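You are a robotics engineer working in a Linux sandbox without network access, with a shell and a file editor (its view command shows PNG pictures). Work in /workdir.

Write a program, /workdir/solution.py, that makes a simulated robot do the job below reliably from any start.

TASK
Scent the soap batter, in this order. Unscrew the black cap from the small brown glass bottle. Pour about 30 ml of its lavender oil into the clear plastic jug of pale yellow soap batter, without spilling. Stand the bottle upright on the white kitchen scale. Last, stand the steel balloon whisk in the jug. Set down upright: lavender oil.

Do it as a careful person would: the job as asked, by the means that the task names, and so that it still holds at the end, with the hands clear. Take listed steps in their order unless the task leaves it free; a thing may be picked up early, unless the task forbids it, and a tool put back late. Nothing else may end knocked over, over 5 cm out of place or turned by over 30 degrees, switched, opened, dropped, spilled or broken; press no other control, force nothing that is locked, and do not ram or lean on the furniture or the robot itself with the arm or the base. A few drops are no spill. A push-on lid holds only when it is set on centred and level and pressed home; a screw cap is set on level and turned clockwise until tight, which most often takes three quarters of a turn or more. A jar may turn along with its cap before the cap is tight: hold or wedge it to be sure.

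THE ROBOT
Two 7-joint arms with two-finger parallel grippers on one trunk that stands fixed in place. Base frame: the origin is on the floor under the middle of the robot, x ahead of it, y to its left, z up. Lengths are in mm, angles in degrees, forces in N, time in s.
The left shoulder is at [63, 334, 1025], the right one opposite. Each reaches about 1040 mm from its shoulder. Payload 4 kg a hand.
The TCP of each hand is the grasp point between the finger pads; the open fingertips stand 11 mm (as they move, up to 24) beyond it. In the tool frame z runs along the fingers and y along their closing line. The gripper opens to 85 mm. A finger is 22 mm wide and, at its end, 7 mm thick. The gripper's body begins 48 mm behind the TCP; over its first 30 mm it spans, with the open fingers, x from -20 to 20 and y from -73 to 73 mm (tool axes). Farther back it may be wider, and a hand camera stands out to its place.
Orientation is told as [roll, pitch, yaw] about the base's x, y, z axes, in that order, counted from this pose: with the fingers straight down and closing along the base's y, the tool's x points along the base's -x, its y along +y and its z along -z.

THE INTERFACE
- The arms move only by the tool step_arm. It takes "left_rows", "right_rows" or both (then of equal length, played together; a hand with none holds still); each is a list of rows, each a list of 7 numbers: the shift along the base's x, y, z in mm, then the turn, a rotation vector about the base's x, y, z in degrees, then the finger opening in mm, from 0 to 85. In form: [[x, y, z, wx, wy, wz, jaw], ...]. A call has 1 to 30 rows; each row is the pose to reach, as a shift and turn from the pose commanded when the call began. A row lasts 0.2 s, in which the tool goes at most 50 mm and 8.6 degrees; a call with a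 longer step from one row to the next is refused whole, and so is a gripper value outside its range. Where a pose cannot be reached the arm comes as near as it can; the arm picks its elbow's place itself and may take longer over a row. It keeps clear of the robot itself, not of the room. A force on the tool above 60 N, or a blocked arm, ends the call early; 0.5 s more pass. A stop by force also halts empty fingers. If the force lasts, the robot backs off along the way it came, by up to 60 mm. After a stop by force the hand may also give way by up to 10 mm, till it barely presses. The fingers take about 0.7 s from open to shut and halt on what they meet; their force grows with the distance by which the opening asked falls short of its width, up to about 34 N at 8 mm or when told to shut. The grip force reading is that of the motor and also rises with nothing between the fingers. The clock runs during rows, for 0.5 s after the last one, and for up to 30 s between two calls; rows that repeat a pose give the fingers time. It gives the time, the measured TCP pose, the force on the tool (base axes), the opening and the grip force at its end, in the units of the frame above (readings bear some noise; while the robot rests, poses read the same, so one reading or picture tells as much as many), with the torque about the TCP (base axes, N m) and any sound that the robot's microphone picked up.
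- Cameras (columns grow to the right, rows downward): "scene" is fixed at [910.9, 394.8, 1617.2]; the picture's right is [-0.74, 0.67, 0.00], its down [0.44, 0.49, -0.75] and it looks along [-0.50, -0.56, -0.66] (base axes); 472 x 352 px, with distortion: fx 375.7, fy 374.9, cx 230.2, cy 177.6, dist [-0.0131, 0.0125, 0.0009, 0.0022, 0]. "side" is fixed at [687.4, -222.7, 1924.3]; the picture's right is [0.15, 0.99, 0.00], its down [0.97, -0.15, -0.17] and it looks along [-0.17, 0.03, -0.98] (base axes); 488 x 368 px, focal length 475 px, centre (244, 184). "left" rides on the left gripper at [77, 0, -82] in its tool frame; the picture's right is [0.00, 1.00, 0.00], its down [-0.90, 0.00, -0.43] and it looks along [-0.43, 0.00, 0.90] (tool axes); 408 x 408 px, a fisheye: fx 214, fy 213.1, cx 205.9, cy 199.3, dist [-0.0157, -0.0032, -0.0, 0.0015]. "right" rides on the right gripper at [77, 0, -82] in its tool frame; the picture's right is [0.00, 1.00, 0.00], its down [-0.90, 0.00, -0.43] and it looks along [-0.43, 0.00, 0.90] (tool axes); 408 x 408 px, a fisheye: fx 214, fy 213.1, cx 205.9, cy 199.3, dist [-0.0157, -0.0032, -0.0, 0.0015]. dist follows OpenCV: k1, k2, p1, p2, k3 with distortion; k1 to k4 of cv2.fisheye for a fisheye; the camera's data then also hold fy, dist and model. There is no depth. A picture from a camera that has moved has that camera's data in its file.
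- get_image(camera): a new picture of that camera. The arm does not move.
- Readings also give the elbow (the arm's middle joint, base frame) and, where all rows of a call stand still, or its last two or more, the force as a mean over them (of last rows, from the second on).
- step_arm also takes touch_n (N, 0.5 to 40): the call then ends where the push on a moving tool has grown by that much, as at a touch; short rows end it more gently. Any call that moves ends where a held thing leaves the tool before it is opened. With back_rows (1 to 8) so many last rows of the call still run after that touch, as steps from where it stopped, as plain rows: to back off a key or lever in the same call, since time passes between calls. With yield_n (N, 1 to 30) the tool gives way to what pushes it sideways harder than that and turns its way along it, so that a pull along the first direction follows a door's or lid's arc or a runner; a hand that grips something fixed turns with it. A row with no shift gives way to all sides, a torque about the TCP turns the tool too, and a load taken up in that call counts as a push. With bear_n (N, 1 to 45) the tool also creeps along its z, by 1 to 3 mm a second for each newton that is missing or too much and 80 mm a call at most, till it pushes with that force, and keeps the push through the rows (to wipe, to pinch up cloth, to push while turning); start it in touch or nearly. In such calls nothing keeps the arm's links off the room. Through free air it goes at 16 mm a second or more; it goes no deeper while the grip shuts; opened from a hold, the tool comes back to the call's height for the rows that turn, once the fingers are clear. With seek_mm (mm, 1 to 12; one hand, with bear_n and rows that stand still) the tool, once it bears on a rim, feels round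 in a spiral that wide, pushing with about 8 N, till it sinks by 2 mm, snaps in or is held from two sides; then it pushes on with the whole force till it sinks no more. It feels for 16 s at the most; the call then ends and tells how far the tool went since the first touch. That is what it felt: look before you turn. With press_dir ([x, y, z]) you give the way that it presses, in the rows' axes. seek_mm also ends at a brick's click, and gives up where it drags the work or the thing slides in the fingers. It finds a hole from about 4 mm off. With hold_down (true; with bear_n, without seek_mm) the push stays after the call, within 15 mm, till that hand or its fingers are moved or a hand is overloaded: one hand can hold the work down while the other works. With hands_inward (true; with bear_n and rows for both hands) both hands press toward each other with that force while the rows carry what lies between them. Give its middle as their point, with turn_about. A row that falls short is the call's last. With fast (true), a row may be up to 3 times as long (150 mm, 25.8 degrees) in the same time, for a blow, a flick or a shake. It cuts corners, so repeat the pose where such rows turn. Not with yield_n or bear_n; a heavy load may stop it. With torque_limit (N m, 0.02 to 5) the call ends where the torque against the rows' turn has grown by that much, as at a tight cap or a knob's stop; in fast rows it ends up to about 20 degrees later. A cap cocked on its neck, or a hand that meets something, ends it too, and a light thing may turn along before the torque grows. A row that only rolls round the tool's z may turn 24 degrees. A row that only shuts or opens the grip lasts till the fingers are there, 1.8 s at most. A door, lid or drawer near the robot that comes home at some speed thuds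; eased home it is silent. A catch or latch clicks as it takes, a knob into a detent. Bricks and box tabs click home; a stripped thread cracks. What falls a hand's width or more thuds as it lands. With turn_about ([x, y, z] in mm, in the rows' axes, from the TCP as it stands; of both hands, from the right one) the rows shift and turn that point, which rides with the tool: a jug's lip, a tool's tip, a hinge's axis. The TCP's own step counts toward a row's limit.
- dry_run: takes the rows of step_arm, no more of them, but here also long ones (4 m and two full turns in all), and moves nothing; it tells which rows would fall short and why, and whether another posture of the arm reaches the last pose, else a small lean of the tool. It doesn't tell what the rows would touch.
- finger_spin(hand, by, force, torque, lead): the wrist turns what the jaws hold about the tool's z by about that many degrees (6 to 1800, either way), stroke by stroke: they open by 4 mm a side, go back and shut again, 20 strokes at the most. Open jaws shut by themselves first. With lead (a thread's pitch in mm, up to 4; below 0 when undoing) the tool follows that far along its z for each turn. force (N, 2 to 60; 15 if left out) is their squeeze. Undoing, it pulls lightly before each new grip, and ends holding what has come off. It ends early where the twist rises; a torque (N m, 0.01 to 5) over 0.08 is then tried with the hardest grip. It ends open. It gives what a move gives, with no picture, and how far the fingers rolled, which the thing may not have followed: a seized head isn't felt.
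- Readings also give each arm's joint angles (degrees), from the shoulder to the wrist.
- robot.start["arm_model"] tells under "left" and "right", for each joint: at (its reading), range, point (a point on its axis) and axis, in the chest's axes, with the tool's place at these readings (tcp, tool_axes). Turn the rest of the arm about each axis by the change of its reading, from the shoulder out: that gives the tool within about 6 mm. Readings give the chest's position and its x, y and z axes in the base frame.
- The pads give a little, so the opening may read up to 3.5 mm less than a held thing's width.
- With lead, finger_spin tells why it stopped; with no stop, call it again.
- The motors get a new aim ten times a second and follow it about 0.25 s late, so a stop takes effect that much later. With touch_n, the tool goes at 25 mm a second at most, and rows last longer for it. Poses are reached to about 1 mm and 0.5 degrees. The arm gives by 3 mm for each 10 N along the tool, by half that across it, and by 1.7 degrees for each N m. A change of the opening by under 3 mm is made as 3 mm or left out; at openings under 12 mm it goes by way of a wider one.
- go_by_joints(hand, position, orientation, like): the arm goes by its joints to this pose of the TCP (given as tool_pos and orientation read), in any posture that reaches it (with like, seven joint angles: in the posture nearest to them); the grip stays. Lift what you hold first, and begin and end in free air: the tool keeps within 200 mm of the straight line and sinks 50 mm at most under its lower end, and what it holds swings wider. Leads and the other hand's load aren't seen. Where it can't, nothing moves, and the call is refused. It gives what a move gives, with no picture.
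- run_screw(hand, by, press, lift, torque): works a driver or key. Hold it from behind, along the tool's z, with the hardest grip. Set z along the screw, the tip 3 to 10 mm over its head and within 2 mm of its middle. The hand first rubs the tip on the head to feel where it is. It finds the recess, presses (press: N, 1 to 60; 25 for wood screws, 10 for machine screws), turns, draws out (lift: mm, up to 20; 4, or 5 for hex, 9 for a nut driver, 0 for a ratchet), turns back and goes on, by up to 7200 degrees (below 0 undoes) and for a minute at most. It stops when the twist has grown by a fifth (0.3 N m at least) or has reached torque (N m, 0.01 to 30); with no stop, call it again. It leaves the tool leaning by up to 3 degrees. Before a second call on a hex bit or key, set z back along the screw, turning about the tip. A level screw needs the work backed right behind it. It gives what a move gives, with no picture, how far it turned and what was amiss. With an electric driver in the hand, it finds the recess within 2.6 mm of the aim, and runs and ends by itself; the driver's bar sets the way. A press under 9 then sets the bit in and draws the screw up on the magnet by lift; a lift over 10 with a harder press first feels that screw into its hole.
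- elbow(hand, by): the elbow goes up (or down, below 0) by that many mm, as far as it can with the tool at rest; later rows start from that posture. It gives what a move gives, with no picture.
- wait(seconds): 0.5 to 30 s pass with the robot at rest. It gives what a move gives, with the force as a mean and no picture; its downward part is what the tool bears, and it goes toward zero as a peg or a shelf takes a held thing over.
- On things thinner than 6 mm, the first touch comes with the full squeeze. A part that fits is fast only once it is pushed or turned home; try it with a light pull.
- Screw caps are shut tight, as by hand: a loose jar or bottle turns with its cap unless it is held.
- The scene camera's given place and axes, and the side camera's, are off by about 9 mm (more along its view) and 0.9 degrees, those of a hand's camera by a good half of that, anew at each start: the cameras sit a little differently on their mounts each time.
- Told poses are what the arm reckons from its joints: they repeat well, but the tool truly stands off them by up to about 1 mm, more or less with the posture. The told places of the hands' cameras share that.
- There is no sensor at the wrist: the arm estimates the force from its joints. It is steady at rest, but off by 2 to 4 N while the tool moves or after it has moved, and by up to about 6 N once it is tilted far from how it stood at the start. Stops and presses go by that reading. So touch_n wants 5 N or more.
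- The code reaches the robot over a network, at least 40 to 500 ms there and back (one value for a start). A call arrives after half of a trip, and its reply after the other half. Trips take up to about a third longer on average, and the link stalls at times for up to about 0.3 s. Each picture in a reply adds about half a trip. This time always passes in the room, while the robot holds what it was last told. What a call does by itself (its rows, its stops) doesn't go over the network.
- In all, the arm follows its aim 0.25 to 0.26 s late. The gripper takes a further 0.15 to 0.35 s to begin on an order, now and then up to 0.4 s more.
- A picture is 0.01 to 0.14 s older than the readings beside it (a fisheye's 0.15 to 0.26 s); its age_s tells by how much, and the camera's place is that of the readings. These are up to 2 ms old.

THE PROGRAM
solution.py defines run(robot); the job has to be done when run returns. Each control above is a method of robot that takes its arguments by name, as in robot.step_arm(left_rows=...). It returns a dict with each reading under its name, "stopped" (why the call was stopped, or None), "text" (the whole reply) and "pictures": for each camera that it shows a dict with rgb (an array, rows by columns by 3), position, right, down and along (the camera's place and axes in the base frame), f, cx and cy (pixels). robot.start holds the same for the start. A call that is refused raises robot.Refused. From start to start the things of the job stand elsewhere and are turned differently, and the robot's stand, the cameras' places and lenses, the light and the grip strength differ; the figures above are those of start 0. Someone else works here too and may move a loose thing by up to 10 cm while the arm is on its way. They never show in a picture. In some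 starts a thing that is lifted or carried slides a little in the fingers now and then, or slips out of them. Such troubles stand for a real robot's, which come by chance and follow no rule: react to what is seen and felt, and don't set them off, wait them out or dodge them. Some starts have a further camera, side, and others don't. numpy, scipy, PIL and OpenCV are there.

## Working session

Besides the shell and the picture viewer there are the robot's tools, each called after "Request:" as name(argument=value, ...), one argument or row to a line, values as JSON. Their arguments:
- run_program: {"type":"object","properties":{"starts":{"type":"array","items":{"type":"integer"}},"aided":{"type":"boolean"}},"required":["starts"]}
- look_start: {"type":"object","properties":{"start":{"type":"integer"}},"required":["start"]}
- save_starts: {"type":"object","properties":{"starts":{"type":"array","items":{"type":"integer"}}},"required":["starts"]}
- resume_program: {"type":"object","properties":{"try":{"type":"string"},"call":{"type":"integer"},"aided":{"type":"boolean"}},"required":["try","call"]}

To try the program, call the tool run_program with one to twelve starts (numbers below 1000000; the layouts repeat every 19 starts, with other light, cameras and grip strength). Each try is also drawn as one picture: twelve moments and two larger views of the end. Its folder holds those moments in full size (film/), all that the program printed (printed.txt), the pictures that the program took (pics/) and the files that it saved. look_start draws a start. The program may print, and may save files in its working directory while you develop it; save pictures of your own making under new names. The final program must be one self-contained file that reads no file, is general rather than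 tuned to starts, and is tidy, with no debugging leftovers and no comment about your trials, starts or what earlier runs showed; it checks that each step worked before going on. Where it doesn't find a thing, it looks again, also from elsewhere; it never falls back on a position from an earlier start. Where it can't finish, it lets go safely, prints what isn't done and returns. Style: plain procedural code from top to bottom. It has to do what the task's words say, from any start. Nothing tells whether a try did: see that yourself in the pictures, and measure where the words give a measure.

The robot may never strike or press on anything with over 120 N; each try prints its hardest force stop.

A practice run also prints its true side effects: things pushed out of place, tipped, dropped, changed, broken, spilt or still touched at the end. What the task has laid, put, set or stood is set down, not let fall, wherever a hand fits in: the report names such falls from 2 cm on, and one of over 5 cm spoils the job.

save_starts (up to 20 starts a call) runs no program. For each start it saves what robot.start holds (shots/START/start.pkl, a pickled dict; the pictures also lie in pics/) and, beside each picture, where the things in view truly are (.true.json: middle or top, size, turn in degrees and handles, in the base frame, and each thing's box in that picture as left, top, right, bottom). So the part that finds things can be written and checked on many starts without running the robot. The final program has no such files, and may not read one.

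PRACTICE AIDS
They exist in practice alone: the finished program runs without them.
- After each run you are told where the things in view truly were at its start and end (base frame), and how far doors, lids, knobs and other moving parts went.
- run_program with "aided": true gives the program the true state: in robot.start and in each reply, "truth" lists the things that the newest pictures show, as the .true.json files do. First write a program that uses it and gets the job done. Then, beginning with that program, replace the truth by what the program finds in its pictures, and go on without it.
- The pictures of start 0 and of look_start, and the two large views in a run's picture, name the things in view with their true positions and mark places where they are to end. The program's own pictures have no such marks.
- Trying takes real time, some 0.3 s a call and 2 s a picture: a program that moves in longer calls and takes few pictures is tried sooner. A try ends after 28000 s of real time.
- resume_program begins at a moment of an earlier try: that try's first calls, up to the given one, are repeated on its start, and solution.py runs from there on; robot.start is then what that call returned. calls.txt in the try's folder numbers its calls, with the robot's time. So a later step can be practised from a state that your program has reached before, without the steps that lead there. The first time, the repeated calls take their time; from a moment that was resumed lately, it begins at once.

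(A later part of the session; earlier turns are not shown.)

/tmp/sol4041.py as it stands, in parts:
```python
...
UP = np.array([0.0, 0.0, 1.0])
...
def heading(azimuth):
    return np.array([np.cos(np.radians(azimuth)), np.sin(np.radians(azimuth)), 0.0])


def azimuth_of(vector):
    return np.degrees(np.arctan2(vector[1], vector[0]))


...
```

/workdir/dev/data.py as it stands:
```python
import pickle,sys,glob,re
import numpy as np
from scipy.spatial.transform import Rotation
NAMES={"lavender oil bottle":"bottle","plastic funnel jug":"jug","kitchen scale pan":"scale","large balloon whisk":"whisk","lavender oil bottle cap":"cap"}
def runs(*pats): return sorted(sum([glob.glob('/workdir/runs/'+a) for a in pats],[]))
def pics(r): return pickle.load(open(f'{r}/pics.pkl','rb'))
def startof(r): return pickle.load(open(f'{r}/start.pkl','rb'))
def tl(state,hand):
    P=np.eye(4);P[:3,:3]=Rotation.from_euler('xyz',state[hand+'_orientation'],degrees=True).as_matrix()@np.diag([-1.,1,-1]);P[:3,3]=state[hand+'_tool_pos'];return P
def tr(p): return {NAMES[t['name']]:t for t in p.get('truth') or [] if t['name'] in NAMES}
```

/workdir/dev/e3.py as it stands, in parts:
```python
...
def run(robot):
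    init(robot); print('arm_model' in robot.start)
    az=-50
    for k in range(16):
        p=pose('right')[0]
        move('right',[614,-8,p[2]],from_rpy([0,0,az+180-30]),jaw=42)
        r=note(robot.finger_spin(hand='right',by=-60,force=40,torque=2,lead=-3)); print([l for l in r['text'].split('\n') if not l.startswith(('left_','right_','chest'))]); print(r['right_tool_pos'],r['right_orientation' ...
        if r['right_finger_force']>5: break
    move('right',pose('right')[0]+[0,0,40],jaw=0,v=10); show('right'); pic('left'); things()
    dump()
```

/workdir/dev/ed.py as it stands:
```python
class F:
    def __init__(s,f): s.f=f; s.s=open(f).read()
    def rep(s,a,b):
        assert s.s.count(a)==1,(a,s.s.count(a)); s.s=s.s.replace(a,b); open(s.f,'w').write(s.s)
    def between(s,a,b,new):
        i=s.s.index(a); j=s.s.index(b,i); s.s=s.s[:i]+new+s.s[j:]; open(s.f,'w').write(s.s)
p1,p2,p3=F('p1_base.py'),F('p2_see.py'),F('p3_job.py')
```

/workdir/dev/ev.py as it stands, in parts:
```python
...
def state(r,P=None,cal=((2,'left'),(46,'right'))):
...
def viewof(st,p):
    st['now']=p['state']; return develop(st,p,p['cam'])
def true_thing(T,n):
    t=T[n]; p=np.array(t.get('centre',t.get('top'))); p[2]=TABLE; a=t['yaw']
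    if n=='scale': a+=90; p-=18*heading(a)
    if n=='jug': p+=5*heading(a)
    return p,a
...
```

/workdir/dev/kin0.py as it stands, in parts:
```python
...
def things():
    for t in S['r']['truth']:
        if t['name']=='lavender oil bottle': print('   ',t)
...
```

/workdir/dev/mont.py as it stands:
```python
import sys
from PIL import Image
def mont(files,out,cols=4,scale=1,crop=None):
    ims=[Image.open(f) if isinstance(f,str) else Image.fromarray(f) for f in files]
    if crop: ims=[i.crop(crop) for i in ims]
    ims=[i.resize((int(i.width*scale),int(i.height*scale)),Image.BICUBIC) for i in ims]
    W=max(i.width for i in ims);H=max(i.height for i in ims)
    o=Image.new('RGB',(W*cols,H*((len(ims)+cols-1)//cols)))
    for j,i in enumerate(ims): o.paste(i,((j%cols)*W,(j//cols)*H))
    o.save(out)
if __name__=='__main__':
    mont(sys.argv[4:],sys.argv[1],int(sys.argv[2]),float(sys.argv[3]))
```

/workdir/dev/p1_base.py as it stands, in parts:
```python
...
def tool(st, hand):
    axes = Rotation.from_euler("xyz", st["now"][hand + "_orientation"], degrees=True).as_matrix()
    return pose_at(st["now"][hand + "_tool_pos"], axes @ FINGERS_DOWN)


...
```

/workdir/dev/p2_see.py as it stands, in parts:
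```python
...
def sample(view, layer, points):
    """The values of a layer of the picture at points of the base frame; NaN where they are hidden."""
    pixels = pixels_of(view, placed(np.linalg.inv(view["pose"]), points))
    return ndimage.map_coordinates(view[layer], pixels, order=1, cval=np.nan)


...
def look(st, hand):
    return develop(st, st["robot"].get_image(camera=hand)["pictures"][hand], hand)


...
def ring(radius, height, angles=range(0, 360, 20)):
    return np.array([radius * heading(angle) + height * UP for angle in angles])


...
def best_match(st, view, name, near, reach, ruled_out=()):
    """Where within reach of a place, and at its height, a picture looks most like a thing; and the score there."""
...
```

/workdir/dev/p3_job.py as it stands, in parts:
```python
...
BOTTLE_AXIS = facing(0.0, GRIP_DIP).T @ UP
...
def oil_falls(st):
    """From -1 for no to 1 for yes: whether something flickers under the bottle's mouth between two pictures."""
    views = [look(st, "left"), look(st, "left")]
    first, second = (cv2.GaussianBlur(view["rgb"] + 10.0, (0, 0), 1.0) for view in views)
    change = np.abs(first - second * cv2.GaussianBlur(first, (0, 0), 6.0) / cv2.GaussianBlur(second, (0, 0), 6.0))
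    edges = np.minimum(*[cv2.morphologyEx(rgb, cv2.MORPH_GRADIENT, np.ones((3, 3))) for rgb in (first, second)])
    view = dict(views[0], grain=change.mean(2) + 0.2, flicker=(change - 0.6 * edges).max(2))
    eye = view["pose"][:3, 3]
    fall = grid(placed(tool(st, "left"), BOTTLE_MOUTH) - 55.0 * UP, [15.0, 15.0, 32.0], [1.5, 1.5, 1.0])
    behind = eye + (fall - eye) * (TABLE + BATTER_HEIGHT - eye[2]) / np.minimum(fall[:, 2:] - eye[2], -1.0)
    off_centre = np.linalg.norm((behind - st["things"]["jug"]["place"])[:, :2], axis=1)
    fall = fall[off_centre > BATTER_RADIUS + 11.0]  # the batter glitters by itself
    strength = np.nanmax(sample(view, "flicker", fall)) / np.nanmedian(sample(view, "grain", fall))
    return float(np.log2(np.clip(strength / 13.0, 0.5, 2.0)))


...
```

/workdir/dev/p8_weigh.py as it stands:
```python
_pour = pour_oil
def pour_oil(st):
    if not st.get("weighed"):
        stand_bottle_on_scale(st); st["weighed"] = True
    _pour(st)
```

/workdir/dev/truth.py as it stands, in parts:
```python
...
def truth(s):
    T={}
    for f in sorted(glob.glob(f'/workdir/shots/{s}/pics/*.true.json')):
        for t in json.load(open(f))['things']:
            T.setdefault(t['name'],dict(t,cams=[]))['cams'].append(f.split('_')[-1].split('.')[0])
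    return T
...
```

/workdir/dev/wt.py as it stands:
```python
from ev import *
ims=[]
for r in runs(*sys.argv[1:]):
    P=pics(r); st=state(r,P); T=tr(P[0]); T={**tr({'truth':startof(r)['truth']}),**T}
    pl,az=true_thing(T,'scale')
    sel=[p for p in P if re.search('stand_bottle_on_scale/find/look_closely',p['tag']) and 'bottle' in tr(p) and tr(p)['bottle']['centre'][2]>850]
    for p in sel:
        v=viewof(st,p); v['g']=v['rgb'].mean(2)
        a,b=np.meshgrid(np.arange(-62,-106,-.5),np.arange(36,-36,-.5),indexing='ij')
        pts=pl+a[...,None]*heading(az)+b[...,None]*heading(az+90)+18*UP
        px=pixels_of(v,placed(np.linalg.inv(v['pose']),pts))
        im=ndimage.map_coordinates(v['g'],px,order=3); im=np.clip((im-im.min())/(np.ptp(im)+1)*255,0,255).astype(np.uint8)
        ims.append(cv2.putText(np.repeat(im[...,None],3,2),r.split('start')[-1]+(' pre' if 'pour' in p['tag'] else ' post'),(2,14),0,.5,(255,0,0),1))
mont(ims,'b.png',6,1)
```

```bash
cd /workdir/dev && python3 v7.py "[(15,-1,8,7,0)]" v | cut -c1-10,30-90 | awk 'NR%1==0' | head -40
```

```text
13_27   0  2  2  2  2  2  2 22 17 23 32 21 22 20 20 19 16
15_46 103  2  2  3  3  2  3  3  3 17 21 39 18
12_29 104  2  3  2  2  1  2  2 36 54 43
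14_35 104  2  2  3  1  2  3 19 27 37 31 38 38 35 29 35
14_41 104  2  2  2  2  2  2 38 54 29 29 43 41 64 40 40
14_43 104  3  2  2  3  3  2 37 27 43 31 49 44 44 40 41
14_44 104  3  3  3  3  3  3  3 11 17 11 17 17 14 27 20 14 17 28 13 12 1
15_44 104  3  2  3  2  3  3  3  3 15 15  8 15 14 13
15_47 104  2  3  9  2  2  3  3 13 73 48
15_49 104  3  2  4  3  2  1  2 24 85 48
12_28 105  1  2  6  2  2  2 80 70 36 36
12_30 105  2  2  4  3  2 19 19 52 31 29
12_32 105  2  3  2  2  2  2  6 13 39 32
13_32 105  2  2  3  2  2  2 39 44 44 46 52 53 38 41 39
14_45 105  1  2  2  2  2  2 57 91 45 52 53 53 71 69 45
15_45 105  2  2  2  2  2  2  2 34 47 54
15_53 105  3  2  2  2  2  2  2  3  2 27 22 26
12_21 106  2  6  2  3  2  2 88 72 54 74
12_23 106  2  2  2  2  2  3  2 23 43 34
12_33 106  2  2  2  2  5  2 22 41 47 27
14_33 106  2  2  2  2  3 32 33 42 52 30 30 33 43 28
14_38 106  1  2  2  2  2 30 13 36 23 41 26 39 21 41
14_42 106  2  2  2  2  2  2  2 28 34 33 43 35 35 34 32 21
15_36 106  3  2  3  2  3  2  2 17 17 40 55
15_57 106  2  2  2  2  3  2  2 29 43 33
011_5 107  2  2  2  2  8 43 16 30 32 30
12_25 107  3  2  3  2 14 12 11 15 27 17
12_31 107  2  2  2  2 15 34 30 22 36 17
12_34 107  1  1  3  5  2 28 63 59 26 74
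011_1 108  3  3  3  2  3 12 33 16 19 30
12_26 108  2  2  2  2 17 19 13 16 22 20
14_39 108  2  2  2  2  2 26 49 45 29 27 19 37 34 47
14_40 108  2  2  2  2 88  6 57 54 50 61 50 49 40 45 51
15_50 108  2  2  2  2  2  5 23 27 30
14_37 109  2  2  3  2 15 12 19 22 22 24 18 19 20 20 28
(15, -1, 8  8.7  8.2  6.4  5.3  3.2  2. ] 161 [ 8.2 11.1 11.5 13.1 14.9
```

```bash
cd /workdir/dev && python3 - <<'E'
from ed import *
p3.rep('''    view = dict(views[0], grain=change.mean(2) + 0.2, flicker=(change - 0.6 * edges).max(2))
''','''    flicker = ndimage.rank_filter((change - 0.6 * edges).max(2), -8, size=7)  # a lone glint does not count
    view = dict(views[0], grain=change.mean(2) + 0.2, flicker=flicker)
''')
p3.rep('strength / 13.0','strength / 9.5')
E
cat > p7_level.py <<'E'

_held, _rest, _inplace = check_bottle_held, rest, is_in_place
def level_pic(st): look(st, "right")
def check_bottle_held(st):
    _held(st)
    if (tool(st, "left")[:3, :3] @ BOTTLE_AXIS)[2] < 0.5: level_pic(st)
def rest(st, s):
    for _ in range(3): _rest(st, 1.5); level_pic(st)
E
cd .. && cat dev/p1_base.py dev/p2_see.py dev/p3_job.py dev/p7_level.py dev/p8_weigh.py dev/p9_log.py > solution.py && python3 -c "import solution"
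```

```text
(no output)
```

Request:
run_program(
  starts=[48,53,58,59],
  aided=true,
)

```text
start 48: the program ran to its end; ended at 484 s after 296 calls; force stops 0; side effects: none; picture: runs/016_start48/film.png
truly, at the start (base frame, mm): lavender oil bottle middle [422.0, -68.0, 842.0], turned -73.0 degrees; plastic funnel jug middle [416.0, -200.0, 860.0], turned 24.0 degrees; kitchen scale pan top [498.0, 180.0, 818.0], turned -90.0 degrees; large balloon whisk middle [783.0, -103.0, 817.0], turned -85.0 degrees; lavender oil bottle cap middle [422.0, -68.0, 880.0], turned -73.0 degrees; kitchen scale tare button middle [394.0, 125.0, 819.0], slid to -0.0 (shut 0.0, open 2.0); kitchen scale middle [480.0, 180.0, 809.0], turned -90.0 degrees
truly, at the end (base frame, mm): lavender oil bottle middle [497.0, 190.0, 860.0], turned -64.0 degrees; plastic funnel jug middle [416.0, -200.0, 860.0], turned 24.0 degrees; kitchen scale pan top [498.0, 180.0, 818.0], turned -90.0 degrees; large balloon whisk middle [418.0, -176.0, 891.0], turned -76.0 degrees; kitchen scale tare button middle [394.0, 125.0, 819.0], slid to -0.0 (shut 0.0, open 2.0); kitchen scale middle [480.0, 180.0, 809.0], turned -90.0 degrees; lavender oil bottle cap middle [579.0, -96.0, 807.0], turned -56.0 degrees; steel measuring tablespoon middle [642.0, 139.0, 804.0], turned -82.0 degrees; alcohol spray bottle trigger middle [810.0, 230.0, 980.0], turned to -0.0 degrees (shut 0.0, open 20.0); alcohol spray bottle middle [810.0, 200.0, 912.0], turned -90.0 degrees
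truly, parts that move: kitchen scale tare button slides from 0 (shut) to 2 (open) mm: -0 at the start, -0 to -0 on the way, -0 at the end; alcohol spray bottle trigger turns from 0 (shut) to 20 (open) degrees: -0 at the start, -0 to -0 on the way, -0 at the end; turbo button slides from 0 (shut) to 2 (open) mm: -0 at the start, -0 to -0 on the way, -0 at the end; blend button slides from 0 (shut) to 2 (open) mm: -0 at the start, -0 to -0 on the way, -0 at the end
Done, with about 30 ml of oil poured.
flow -9 -9 -9 -9 -9 -9 -9 -9 -9 -9 -9 -9 -9 3 -9 9 8 9 9 9 9 9 9 9 9 9 to 93.5

start 53: the program ran to its end; ended at 554 s after 282 calls; force stops 0; side effects: none; picture: runs/016_start53/film.png
truly, at the start (base frame, mm): lavender oil bottle middle [412.0, -132.0, 842.0], turned 113.0 degrees; plastic funnel jug middle [476.0, -271.0, 860.0], turned 90.0 degrees; kitchen scale pan top [498.0, 130.0, 818.0], turned -90.0 degrees; large balloon whisk middle [704.0, -218.0, 817.0], turned -105.0 degrees; kitchen scale tare button middle [394.0, 75.0, 819.0], slid to -0.0 (shut 0.0, open 2.0); lavender oil bottle cap middle [412.0, -132.0, 880.0], turned 113.0 degrees; kitchen scale middle [480.0, 130.0, 809.0], turned -90.0 degrees; steel measuring tablespoon middle [642.0, 89.0, 804.0], turned -82.0 degrees
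truly, at the end (base frame, mm): lavender oil bottle middle [497.0, 135.0, 860.0], turned 122.0 degrees; plastic funnel jug middle [476.0, -271.0, 860.0], turned 90.0 degrees; kitchen scale pan top [498.0, 130.0, 818.0], turned -90.0 degrees; large balloon whisk middle [477.0, -244.0, 891.0], turned -93.0 degrees; kitchen scale tare button middle [394.0, 75.0, 819.0], slid to -0.0 (shut 0.0, open 2.0); lavender oil bottle cap middle [565.0, -91.0, 807.0], turned 128.0 degrees; kitchen scale middle [480.0, 130.0, 809.0], turned -90.0 degrees; steel measuring tablespoon middle [642.0, 89.0, 804.0], turned -82.0 degrees; alcohol spray bottle trigger middle [810.0, 180.0, 980.0], turned to -0.0 degrees (shut 0.0, open 20.0); alcohol spray bottle middle [810.0, 150.0, 912.0], turned -90.0 degrees
truly, parts that move: kitchen scale tare button slides from 0 (shut) to 2 (open) mm: -0 at the start, -0 to -0 on the way, -0 at the end; alcohol spray bottle trigger turns from 0 (shut) to 20 (open) degrees: -0 at the start, -0 to -0 on the way, -0 at the end; turbo button slides from 0 (shut) to 2 (open) mm: -0 at the start, -0 to -0 on the way, -0 at the end; blend button slides from 0 (shut) to 2 (open) mm: -0 at the start, -0 to -0 on the way, -0 at the end
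Done, with about 30 ml of oil poured.
flow -9 -9 -9 -9 -9 -9 -9 -9 -9 -9 -9 6 -9 -9 -9 9 9 -3 4 8 9 9 9 9 9 9 to 93.5

start 58: the program ran to its end; ended at 523 s after 304 calls; force stops 0; side effects: none; picture: runs/016_start58/film.png
truly, at the start (base frame, mm): lavender oil bottle middle [538.0, -33.0, 842.0], turned -43.0 degrees; plastic funnel jug middle [437.0, -286.0, 860.0], turned -151.0 degrees; kitchen scale pan top [498.0, 130.0, 818.0], turned -90.0 degrees; large balloon whisk middle [749.0, -337.0, 817.0], turned -81.0 degrees; kitchen scale tare button middle [394.0, 75.0, 819.0], slid to -0.0 (shut 0.0, open 2.0); lavender oil bottle cap middle [538.0, -33.0, 880.0], turned -43.0 degrees; kitchen scale middle [480.0, 130.0, 809.0], turned -90.0 degrees
truly, at the end (base frame, mm): lavender oil bottle middle [498.0, 143.0, 860.0], turned -65.0 degrees; plastic funnel jug middle [437.0, -286.0, 860.0], turned -151.0 degrees; kitchen scale pan top [498.0, 130.0, 818.0], turned -90.0 degrees; large balloon whisk middle [422.0, -268.0, 893.0], turned -68.0 degrees; kitchen scale tare button middle [394.0, 75.0, 819.0], slid to -0.0 (shut 0.0, open 2.0); kitchen scale middle [480.0, 130.0, 809.0], turned -90.0 degrees; steel measuring tablespoon middle [642.0, 89.0, 804.0], turned -82.0 degrees; lavender oil bottle cap middle [671.0, -125.0, 808.0], turned -80.0 degrees; alcohol spray bottle trigger middle [810.0, 181.0, 980.0], turned to -0.0 degrees (shut 0.0, open 20.0)
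truly, parts that move: kitchen scale tare button slides from 0 (shut) to 2 (open) mm: -0 at the start, -0 to -0 on the way, -0 at the end; alcohol spray bottle trigger turns from 0 (shut) to 20 (open) degrees: -0 at the start, -0 to -0 on the way, -0 at the end; turbo button slides from 0 (shut) to 2 (open) mm: -0 at the start, -0 to -0 on the way, -0 at the end; blend button slides from 0 (shut) to 2 (open) mm: -0 at the start, -0 to -0 on the way, -0 at the end; mixing disc turns from 0 (shut) to 360 (open) degrees: 0 at the start, 0 to 0 on the way, 0 at the end
NOTE 274.7 pour_oil/pour_oil/carry_bottle/move/step ['stopped in row 7 (left hand): the held thing left the tool; the commanded pose is now the measured one']
Trouble in 'pour the oil': stopped in row 7 (left hand): the held thing left the tool; the commanded pose is now the measured one
Done, with about 30 ml of oil poured.
flow -9 -9 -9 -9 -9 -9 -9 -9 -9 -9 -9 -9 -9 -9 9 9 7 9 9 9 9 9 9 9 9 to 91.75

start 59: the program ran to its end; ended at 435 s after 292 calls; force stops 0; side effects: none; picture: runs/016_start59/film.png
truly, at the start (base frame, mm): lavender oil bottle middle [452.0, 5.0, 842.0], turned -85.0 degrees; plastic funnel jug middle [461.0, -172.0, 860.0], turned 140.0 degrees; kitchen scale pan top [548.0, 180.0, 818.0], turned -90.0 degrees; large balloon whisk middle [748.0, -123.0, 817.0], turned -175.0 degrees; lavender oil bottle cap middle [452.0, 5.0, 880.0], turned -85.0 degrees; kitchen scale tare button middle [444.0, 125.0, 819.0], slid to -0.0 (shut 0.0, open 2.0); kitchen scale middle [530.0, 180.0, 809.0], turned -90.0 degrees
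truly, at the end (base frame, mm): lavender oil bottle middle [544.0, 185.0, 860.0], turned -67.0 degrees; plastic funnel jug middle [461.0, -172.0, 860.0], turned 140.0 degrees; kitchen scale pan top [548.0, 180.0, 818.0], turned -90.0 degrees; large balloon whisk middle [448.0, -147.0, 893.0], turned -65.0 degrees; kitchen scale tare button middle [444.0, 125.0, 819.0], slid to -0.0 (shut 0.0, open 2.0); kitchen scale middle [530.0, 180.0, 809.0], turned -90.0 degrees; lavender oil bottle cap middle [605.0, -37.0, 807.0], turned -70.0 degrees; steel measuring tablespoon middle [692.0, 139.0, 804.0], turned -82.0 degrees; alcohol spray bottle trigger middle [860.0, 230.0, 980.0], turned to -0.0 degrees (shut 0.0, open 20.0)
truly, parts that move: kitchen scale tare button slides from 0 (shut) to 2 (open) mm: -0 at the start, -0 to -0 on the way, -0 at the end; alcohol spray bottle trigger turns from 0 (shut) to 20 (open) degrees: -0 at the start, -0 to -0 on the way, -0 at the end; turbo button slides from 0 (shut) to 2 (open) mm: -0 at the start, -0 to -0 on the way, -0 at the end; blend button slides from 0 (shut) to 2 (open) mm: -0 at the start, -0 to -0 on the way, -0 at the end; mixing disc turns from 0 (shut) to 360 (open) degrees: 0 at the start, 0 to 0 on the way, 0 at the end
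Done, with about 30 ml of oil poured.
flow -9 -9 -9 -3 -9 -9 -9 -9 -9 -9 -9 -9 -9 -9 9 9 9 9 9 9 9 9 9 9 9 to 91.75
```

```bash
cd /workdir/dev && python3 wt.py '016_*' && python3 - <<'E'
from ev import *
ims=[]
for r in runs('016_*'):
    P=[p for p in pics(r) if 'level_pic' in p['tag']]
    cut=lambda im:im[95:195,154:254]
    a,b=P[0]['rgb'].astype(float),P[-1]['rgb'].astype(float); c=P[2]['rgb'].astype(float)
    d=lambda a,b:cut(np.clip(128+4*(b*cut(a).mean((0,1))/cut(b).mean((0,1))-a),0,255).astype(np.uint8))
    ims+=[cut(P[0]['rgb']),cut(P[-1]['rgb']),d(a,b),d(a,c)]
    print([ (p['state']['right_tool_pos'],p['state']['right_orientation']) for p in P[::8]])
mont(ims,'a.png',4,3.2)
E
```

```text
[([417.4, -453.8, 1067.3], [0.0, 50.4, -90.0]), ([417.4, -453.8, 1067.3], [0.0, 50.4, -90.0]), ([417.4, -453.8, 1067.3], [0.0, 50.4, -90.0])]
[([369.7, -491.6, 1073.8], [-0.1, 50.6, -115.2]), ([369.7, -491.6, 1073.8], [-0.1, 50.6, -115.2]), ([369.7, -491.5, 1073.8], [-0.1, 50.6, -115.2])]
[([324.0, -525.0, 1073.7], [0.1, 50.5, -115.1]), ([324.0, -525.0, 1073.7], [0.1, 50.5, -115.1]), ([324.0, -525.0, 1073.7], [0.1, 50.5, -115.1])]
[([453.2, -426.7, 1063.6], [0.0, 50.5, -90.1]), ([453.2, -426.7, 1063.6], [0.0, 50.5, -90.1]), ([453.2, -426.7, 1063.6], [0.0, 50.5, -90.1])]
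```

View /workdir/dev/a.png

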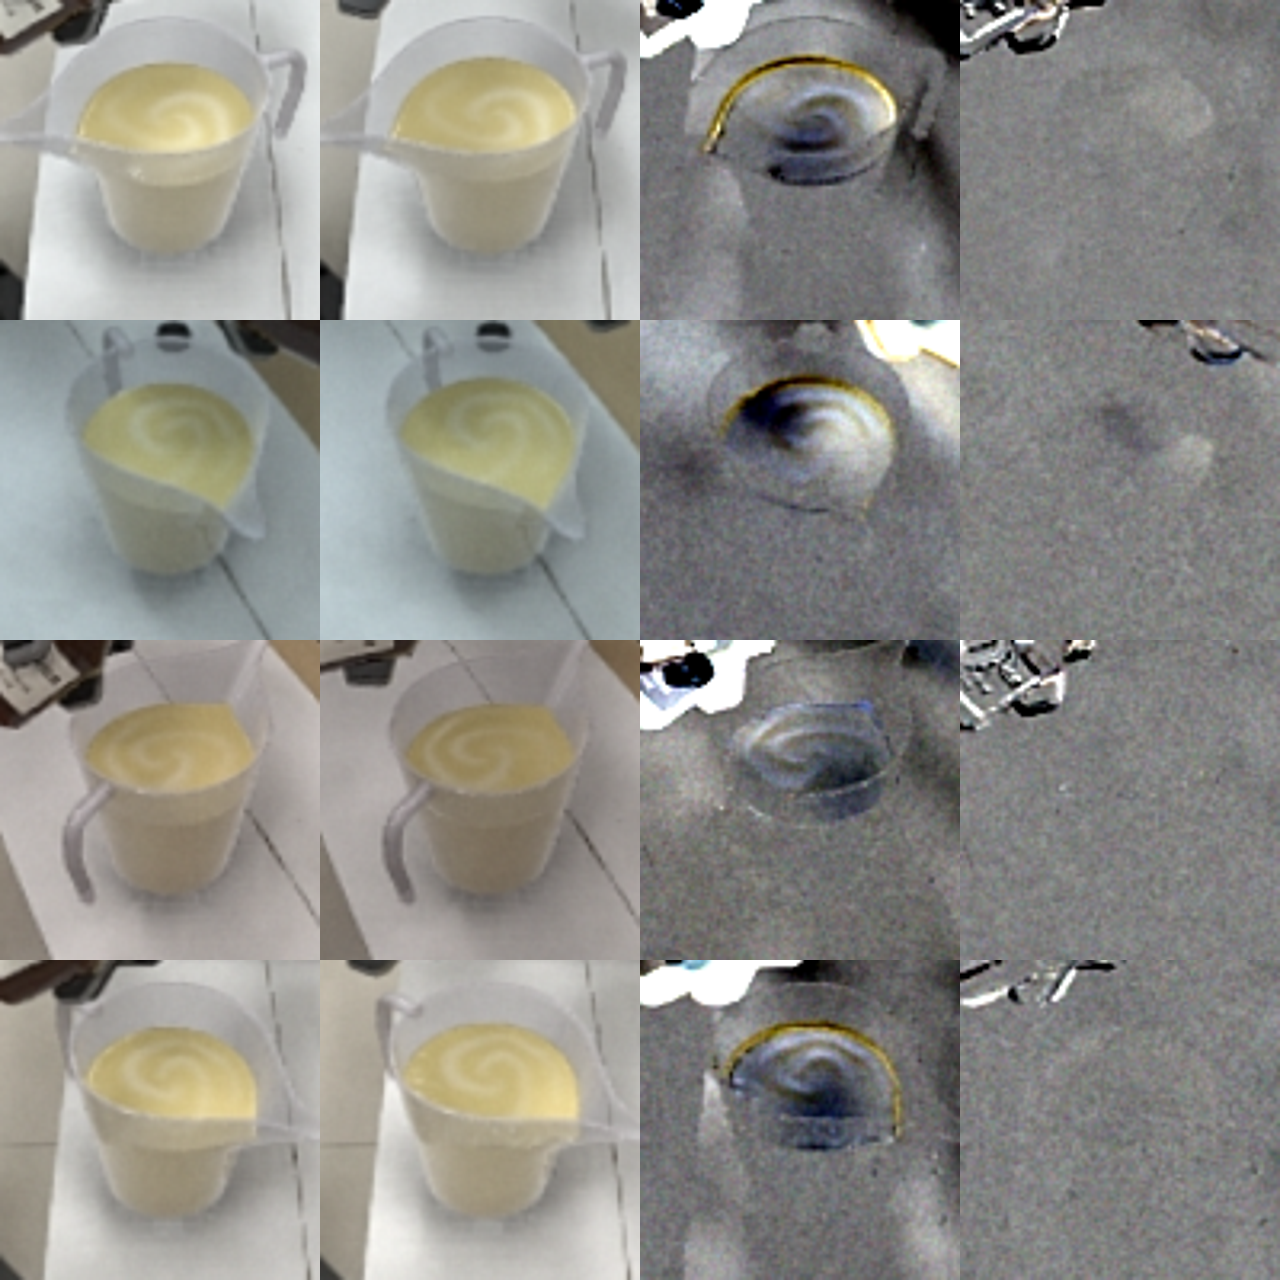

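View /workdir/dev/b.png

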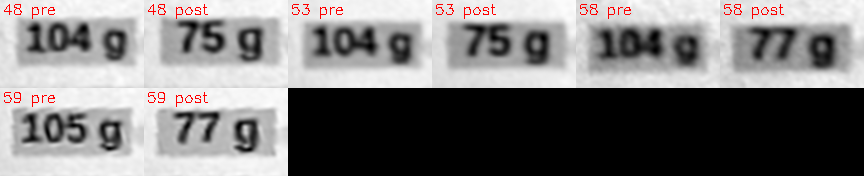

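```bash
cd /workdir/dev && cat > v9.py <<'E'
from ev import *
exec(open('p3_job.py').read())
for r in runs('016_*'):
    PP=pics(r); P=[p for p in PP if 'level_pic' in p['tag'] or p['tag'].endswith('pour_oil/is_in_place/look')]; st=state(r,PP)
    jug=pickle.load(open(r+'/things.pkl','rb'))['jug']; o=[]
    for p in P:
        v=viewof(st,p); az=azimuth_of(jug['place']-v['pose'][:3,3])
        rgb=cv2.GaussianBlur(p['rgb'].astype(float),(0,0),.7); v['y']=(rgb[...,1]-rgb[...,2])/rgb[...,1]
        hs=np.arange(70,112,.25)
        pts=np.array([jug['place']+ring(49+.11*(h-88),h,az+np.arange(-50,51,2.)) for h in hs])
        y=np.nanmean(sample(v,'y',pts),1)
        lo,hi=y[-12:].mean(),y[:12].mean(); mid=(lo+hi)/2
        i=np.argmax(y<mid); o.append(hs[i-1]+.25*(y[i-1]-mid)/(y[i-1]-y[i]))
    print(r[-2:],f'{o[0]:.1f}',*[f'{x-o[0]:4.1f}' for x in o])
print('       ',*[f"{np.degrees(np.arccos((tl(p['state'],'left')[:3,:3]@BOTTLE_AXIS)[2])):4.0f}" for p in P])
E
python3 v9.py; grep -c . ../runs/016_start58/log.txt; grep "tilt_until_poured/move" ../runs/016_start58/log.txt | tail -3 | cut -c1-200; grep "truth lavender oil bottle (" ../runs/016_start58/log.txt | tail -5
```

```text
48 89.4  0.0 -0.1  0.0 -0.0 -0.0 -0.0 -0.0  0.0  0.1 -0.0 -0.5  1.0  1.4  2.3  2.4  2.8  3.3  3.6  4.2  4.6  4.9  4.4  4.3  4.3
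53 90.8  0.0  0.1  0.0  0.0 -0.0  0.0  0.0 -0.1 -0.1 -0.1 -0.3  1.4  1.6  1.9  2.4  2.6  3.1  3.4  3.7  4.2  4.6  3.9  3.9  4.0
58 91.5  0.0 -0.2 -0.1 -0.1 -0.1 -0.1 -0.2 -0.1 -0.2 -1.1 -0.3 -0.4 -0.3 -0.3 -0.3 -0.3 -0.3 -0.4 -0.4 -0.3 -0.6 -0.7 -0.7
59 84.5  0.0 -0.1 -0.0 -0.1 -0.1 -0.0  0.1  0.1  0.1 -0.3 -0.2  0.3  0.9  1.1  1.1  0.7  2.1  3.3  2.8  3.6  3.7  3.7
          48   62   64   65   67   69   71   72   74   76   78   79   81   83   85   86   88   90   92   92   92   92
406
392.0 pour_oil/pour_oil/tilt_until_poured/move/step left [380.8, -272.4, 995.2] [83.8, -1.0, 149.3] F [-0.5, 1.9, -4.6] w 39.1 q [26, 60, -17, 75, 102, -72, -139] 
393.7 pour_oil/pour_oil/tilt_until_poured/move/step left [380.6, -272.4, 996.8] [84.5, -2.6, 149.2] F [-0.9, 2.9, -5.9] w 39.1 q [26, 60, -17, 74, 102, -73, -140] 
395.3 pour_oil/pour_oil/tilt_until_poured/move/step left [381.3, -272.7, 997.9] [85.3, -3.7, 149.2] F [-1.1, 2.5, -4.9] w 39.1 q [26, 61, -17, 74, 102, -74, -141] 
      truth lavender oil bottle ([380.0, -276.0, 996.0], -98.0, 90)
      truth lavender oil bottle ([381.0, -277.0, 998.0], -99.0, 92)
      truth lavender oil bottle ([381.0, -277.0, 997.0], -99.0, 92)
      truth lavender oil bottle ([496.0, 134.0, 990.0], -63.0, 9)
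      truth lavender oil bottle ([498.0, 143.0, 860.0], -65.0, 0)/workdir/dev/v9.py:8: RuntimeWarning: divide by zero encountered in divide
  rgb=cv2.GaussianBlur(p['rgb'].astype(float),(0,0),.7); v['y']=(rgb[...,1]-rgb[...,2])/rgb[...,1]
/workdir/dev/v9.py:8: RuntimeWarning: invalid value encountered in divide
  rgb=cv2.GaussianBlur(p['rgb'].astype(float),(0,0),.7); v['y']=(rgb[...,1]-rgb[...,2])/rgb[...,1]
```

```bash
cd /workdir/dev && python3 - <<'E'
from ev import *
r=runs('016_start58')[0]; PP=pics(r)
L=[p['rgb'] for p in PP if 'oil_falls' in p['tag']]
R=[p['rgb'][55:195,134:274] for p in PP if 'level_pic' in p['tag']]
big=lambda im:cv2.resize(im,(408,408),interpolation=cv2.INTER_CUBIC)
mont([L[-8],L[-6],L[-4],L[-2]]+[big(R[i]) for i in (6,8,10,12,14,16,18,-1)],'a.png',4,.9)
E
```

```text
(no output)
```

View /workdir/dev/a.png

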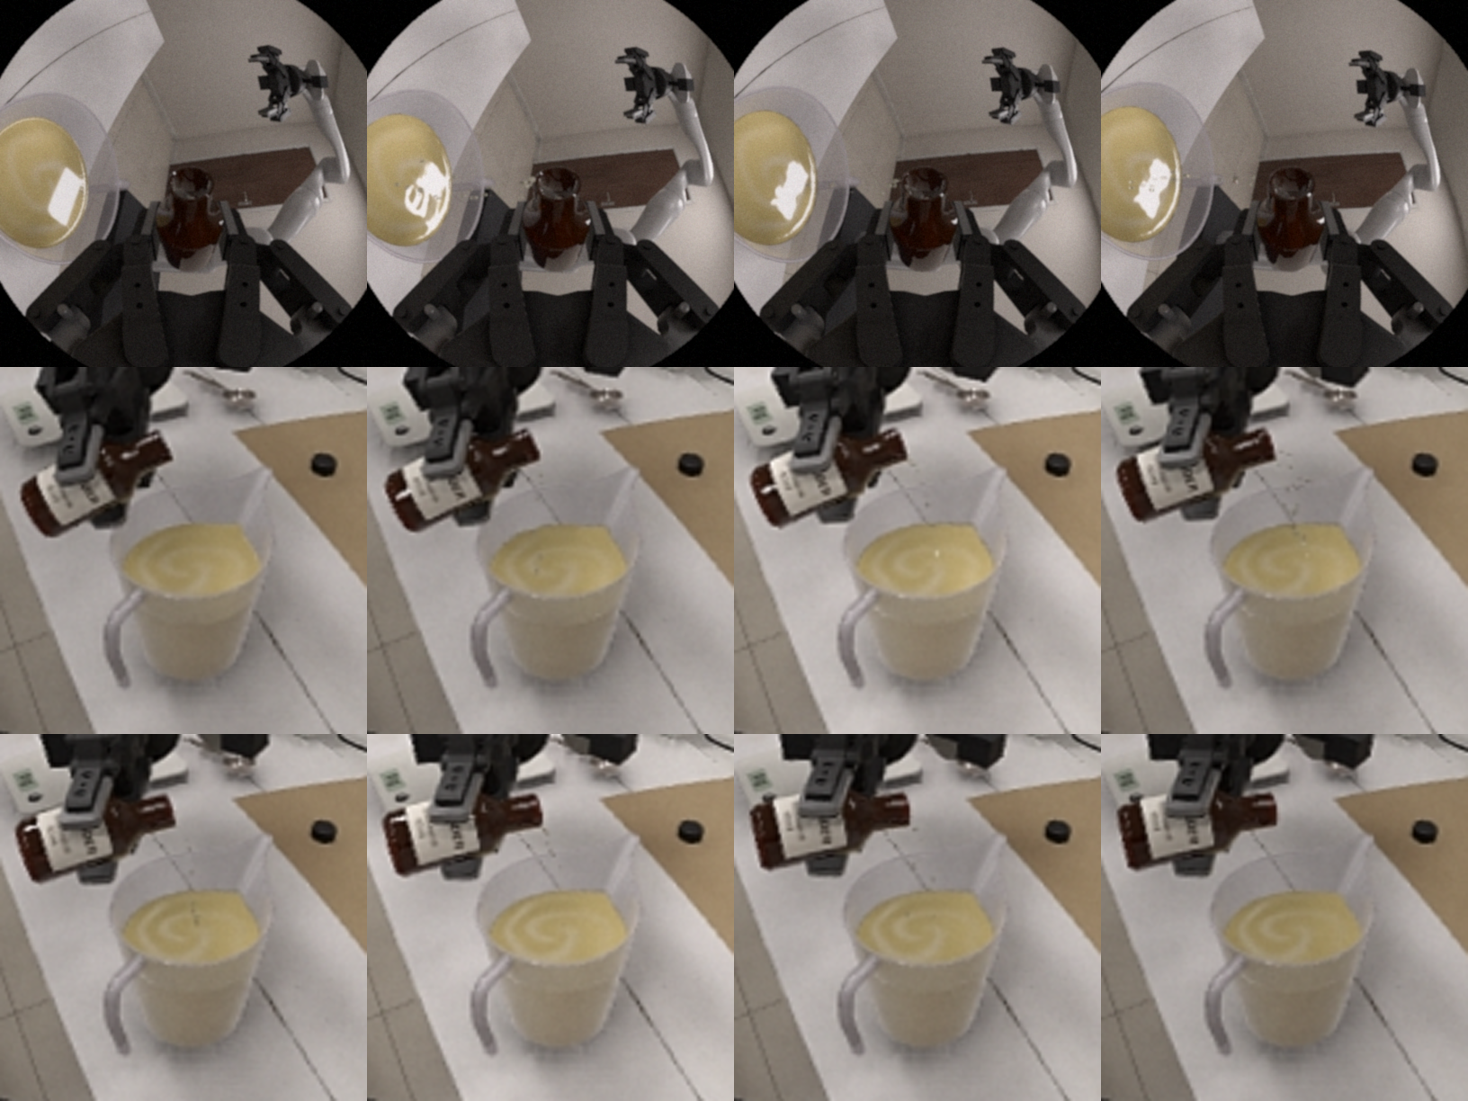

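```bash
cd /workdir/dev && cat > v10.py <<'E'
from ev import *
import warnings; warnings.simplefilter('ignore')
def level(st,p,pl,az):
    v=viewof(st,p); th,m=best_match(st,v,'jug',pl,30.)
    rgb=cv2.GaussianBlur(p['rgb'].astype(float),(0,0),.7)+1; v['y']=(rgb[...,1]-rgb[...,2])/rgb[...,1]
    v['y'][~np.isfinite(v['yellow'])]=np.nan
    eye=v['pose'][:3,3]; rs=np.arange(40,59,.2); E=[]
    for a in np.arange(-125,126,5.)+az:
        y=sample(v,'y',th['place']+rs[:,None]*heading(a)+88*UP)
        if not np.isfinite(y).all(): continue
        g=-np.gradient(ndimage.gaussian_filter1d(y,4)); E.append(rs[g.argmax()]*heading(a)[:2])
    E=np.array(E)
    f=optimize.least_squares(lambda c:np.linalg.norm(E-c[:2],axis=1)-c[2],[0,0,49],loss='soft_l1',f_scale=.2)
    return f.x[2]
for r in runs(*sys.argv[1:]):
    P=pics(r); st=state(r,P); pl,az=true_thing(tr({'truth':startof(r)['truth']}),'jug'); o=[]
    L=open(r+'/log.txt').read()
    for m in re.finditer(r"pic (\d+) right (\w+)/\S*look_closely/look\n(?:.*truth.*\n)*\s+= best_match \('jug'",L):
        o.append(f'{m[2][:2]}{level(st,P[int(m[1])],pl,az):.2f}')
    print(r[-11:],*o,'slip' if re.search('left hand.: the held',L) else '')
E
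python3 v10.py '01[3456]_*'
```

```text
013_start27 su48.73 po48.64 po48.78 st50.08 slip
013_start32 su48.30 po48.90 st50.03 
014_start33 su48.21 po47.00 st49.47 
014_start35 su48.49 po48.72 st48.33 
014_start36 su48.54 
014_start37 su48.75 po47.90 po48.11 st49.61 slip
014_start38 su48.39 po48.90 st45.08 st49.50 
014_start39 su48.14 po48.08 st47.78 
014_start40 su49.01 po49.26 st50.24 
014_start41 su48.92 po48.79 st49.81 
014_start42 su48.32 po48.43 st49.54 
014_start43 su48.85 po48.36 st49.53 
014_start44 su48.19 po48.46 po50.28 po50.42 po50.38 po50.33 
014_start45 su48.54 po48.49 st45.36 st49.67 st45.55 st45.83 st49.80 
015_start36 su48.54 po48.71 st48.59 
015_start44 su48.28 po48.49 st48.57 
015_start45 su48.46 po48.86 st48.71 
015_start46 su48.48 po48.73 st48.51 
015_start47 su48.45 po48.99 st49.69 
015_start48 su48.00 slip
015_start49 su47.62 po47.65 po47.51 st47.71 slip
015_start50 su48.85 po48.74 st49.81 
015_start53 su47.25 po47.59 st50.27 
015_start57 su48.44 po48.67 st48.67 
016_start48 su48.19 po48.06 st50.15 
016_start53 su47.17 po48.82 st50.24 
016_start58 su47.83 po47.75 po47.53 st46.50 slip
016_start59 su48.93 po48.78 st44.94 
```

```bash
cd /workdir && ls && ls dev && wc -l dev/p1_base.py dev/p2_see.py dev/p3_job.py && ls runs | tail -20
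```

```text
dev
pics
runs
shots
solution.py
start0
a.png
b.png
c1.py
cam0.py
data.py
e1.py
e2.py
e3.py
e4.py
e5.py
e6.py
e7.py
ed.py
ev.py
f2.py
fake.py
fk.sh
kin0.py
lib0.py
m1.py
m2.py
m_left0.png
m_left1.png
m_right0.png
m_right1.png
m_scene0.png
m_scene1.png
m_side0.png
m_side1.png
mont.py
old_p1.py
old_p2.py
old_p3.py
p1_base.py
p2_see.py
p2_truth.py
p3_job.py
p7_level.py
p8_weigh.py
p9_log.py
pours.pkl
sc.py
truth.py
v1.py
v10.py
v2.py
v3.py
v4.py
v5.py
v6.py
v7.py
v8.py
v9.py
weights.py
wt.py
  359 dev/p1_base.py
  362 dev/p2_see.py
  541 dev/p3_job.py
 1262 total
014_start40
014_start41
014_start42
014_start43
014_start44
014_start45
015_start36
015_start44
015_start45
015_start46
015_start47
015_start48
015_start49
015_start50
015_start53
015_start57
016_start48
016_start53
016_start58
016_start59
```

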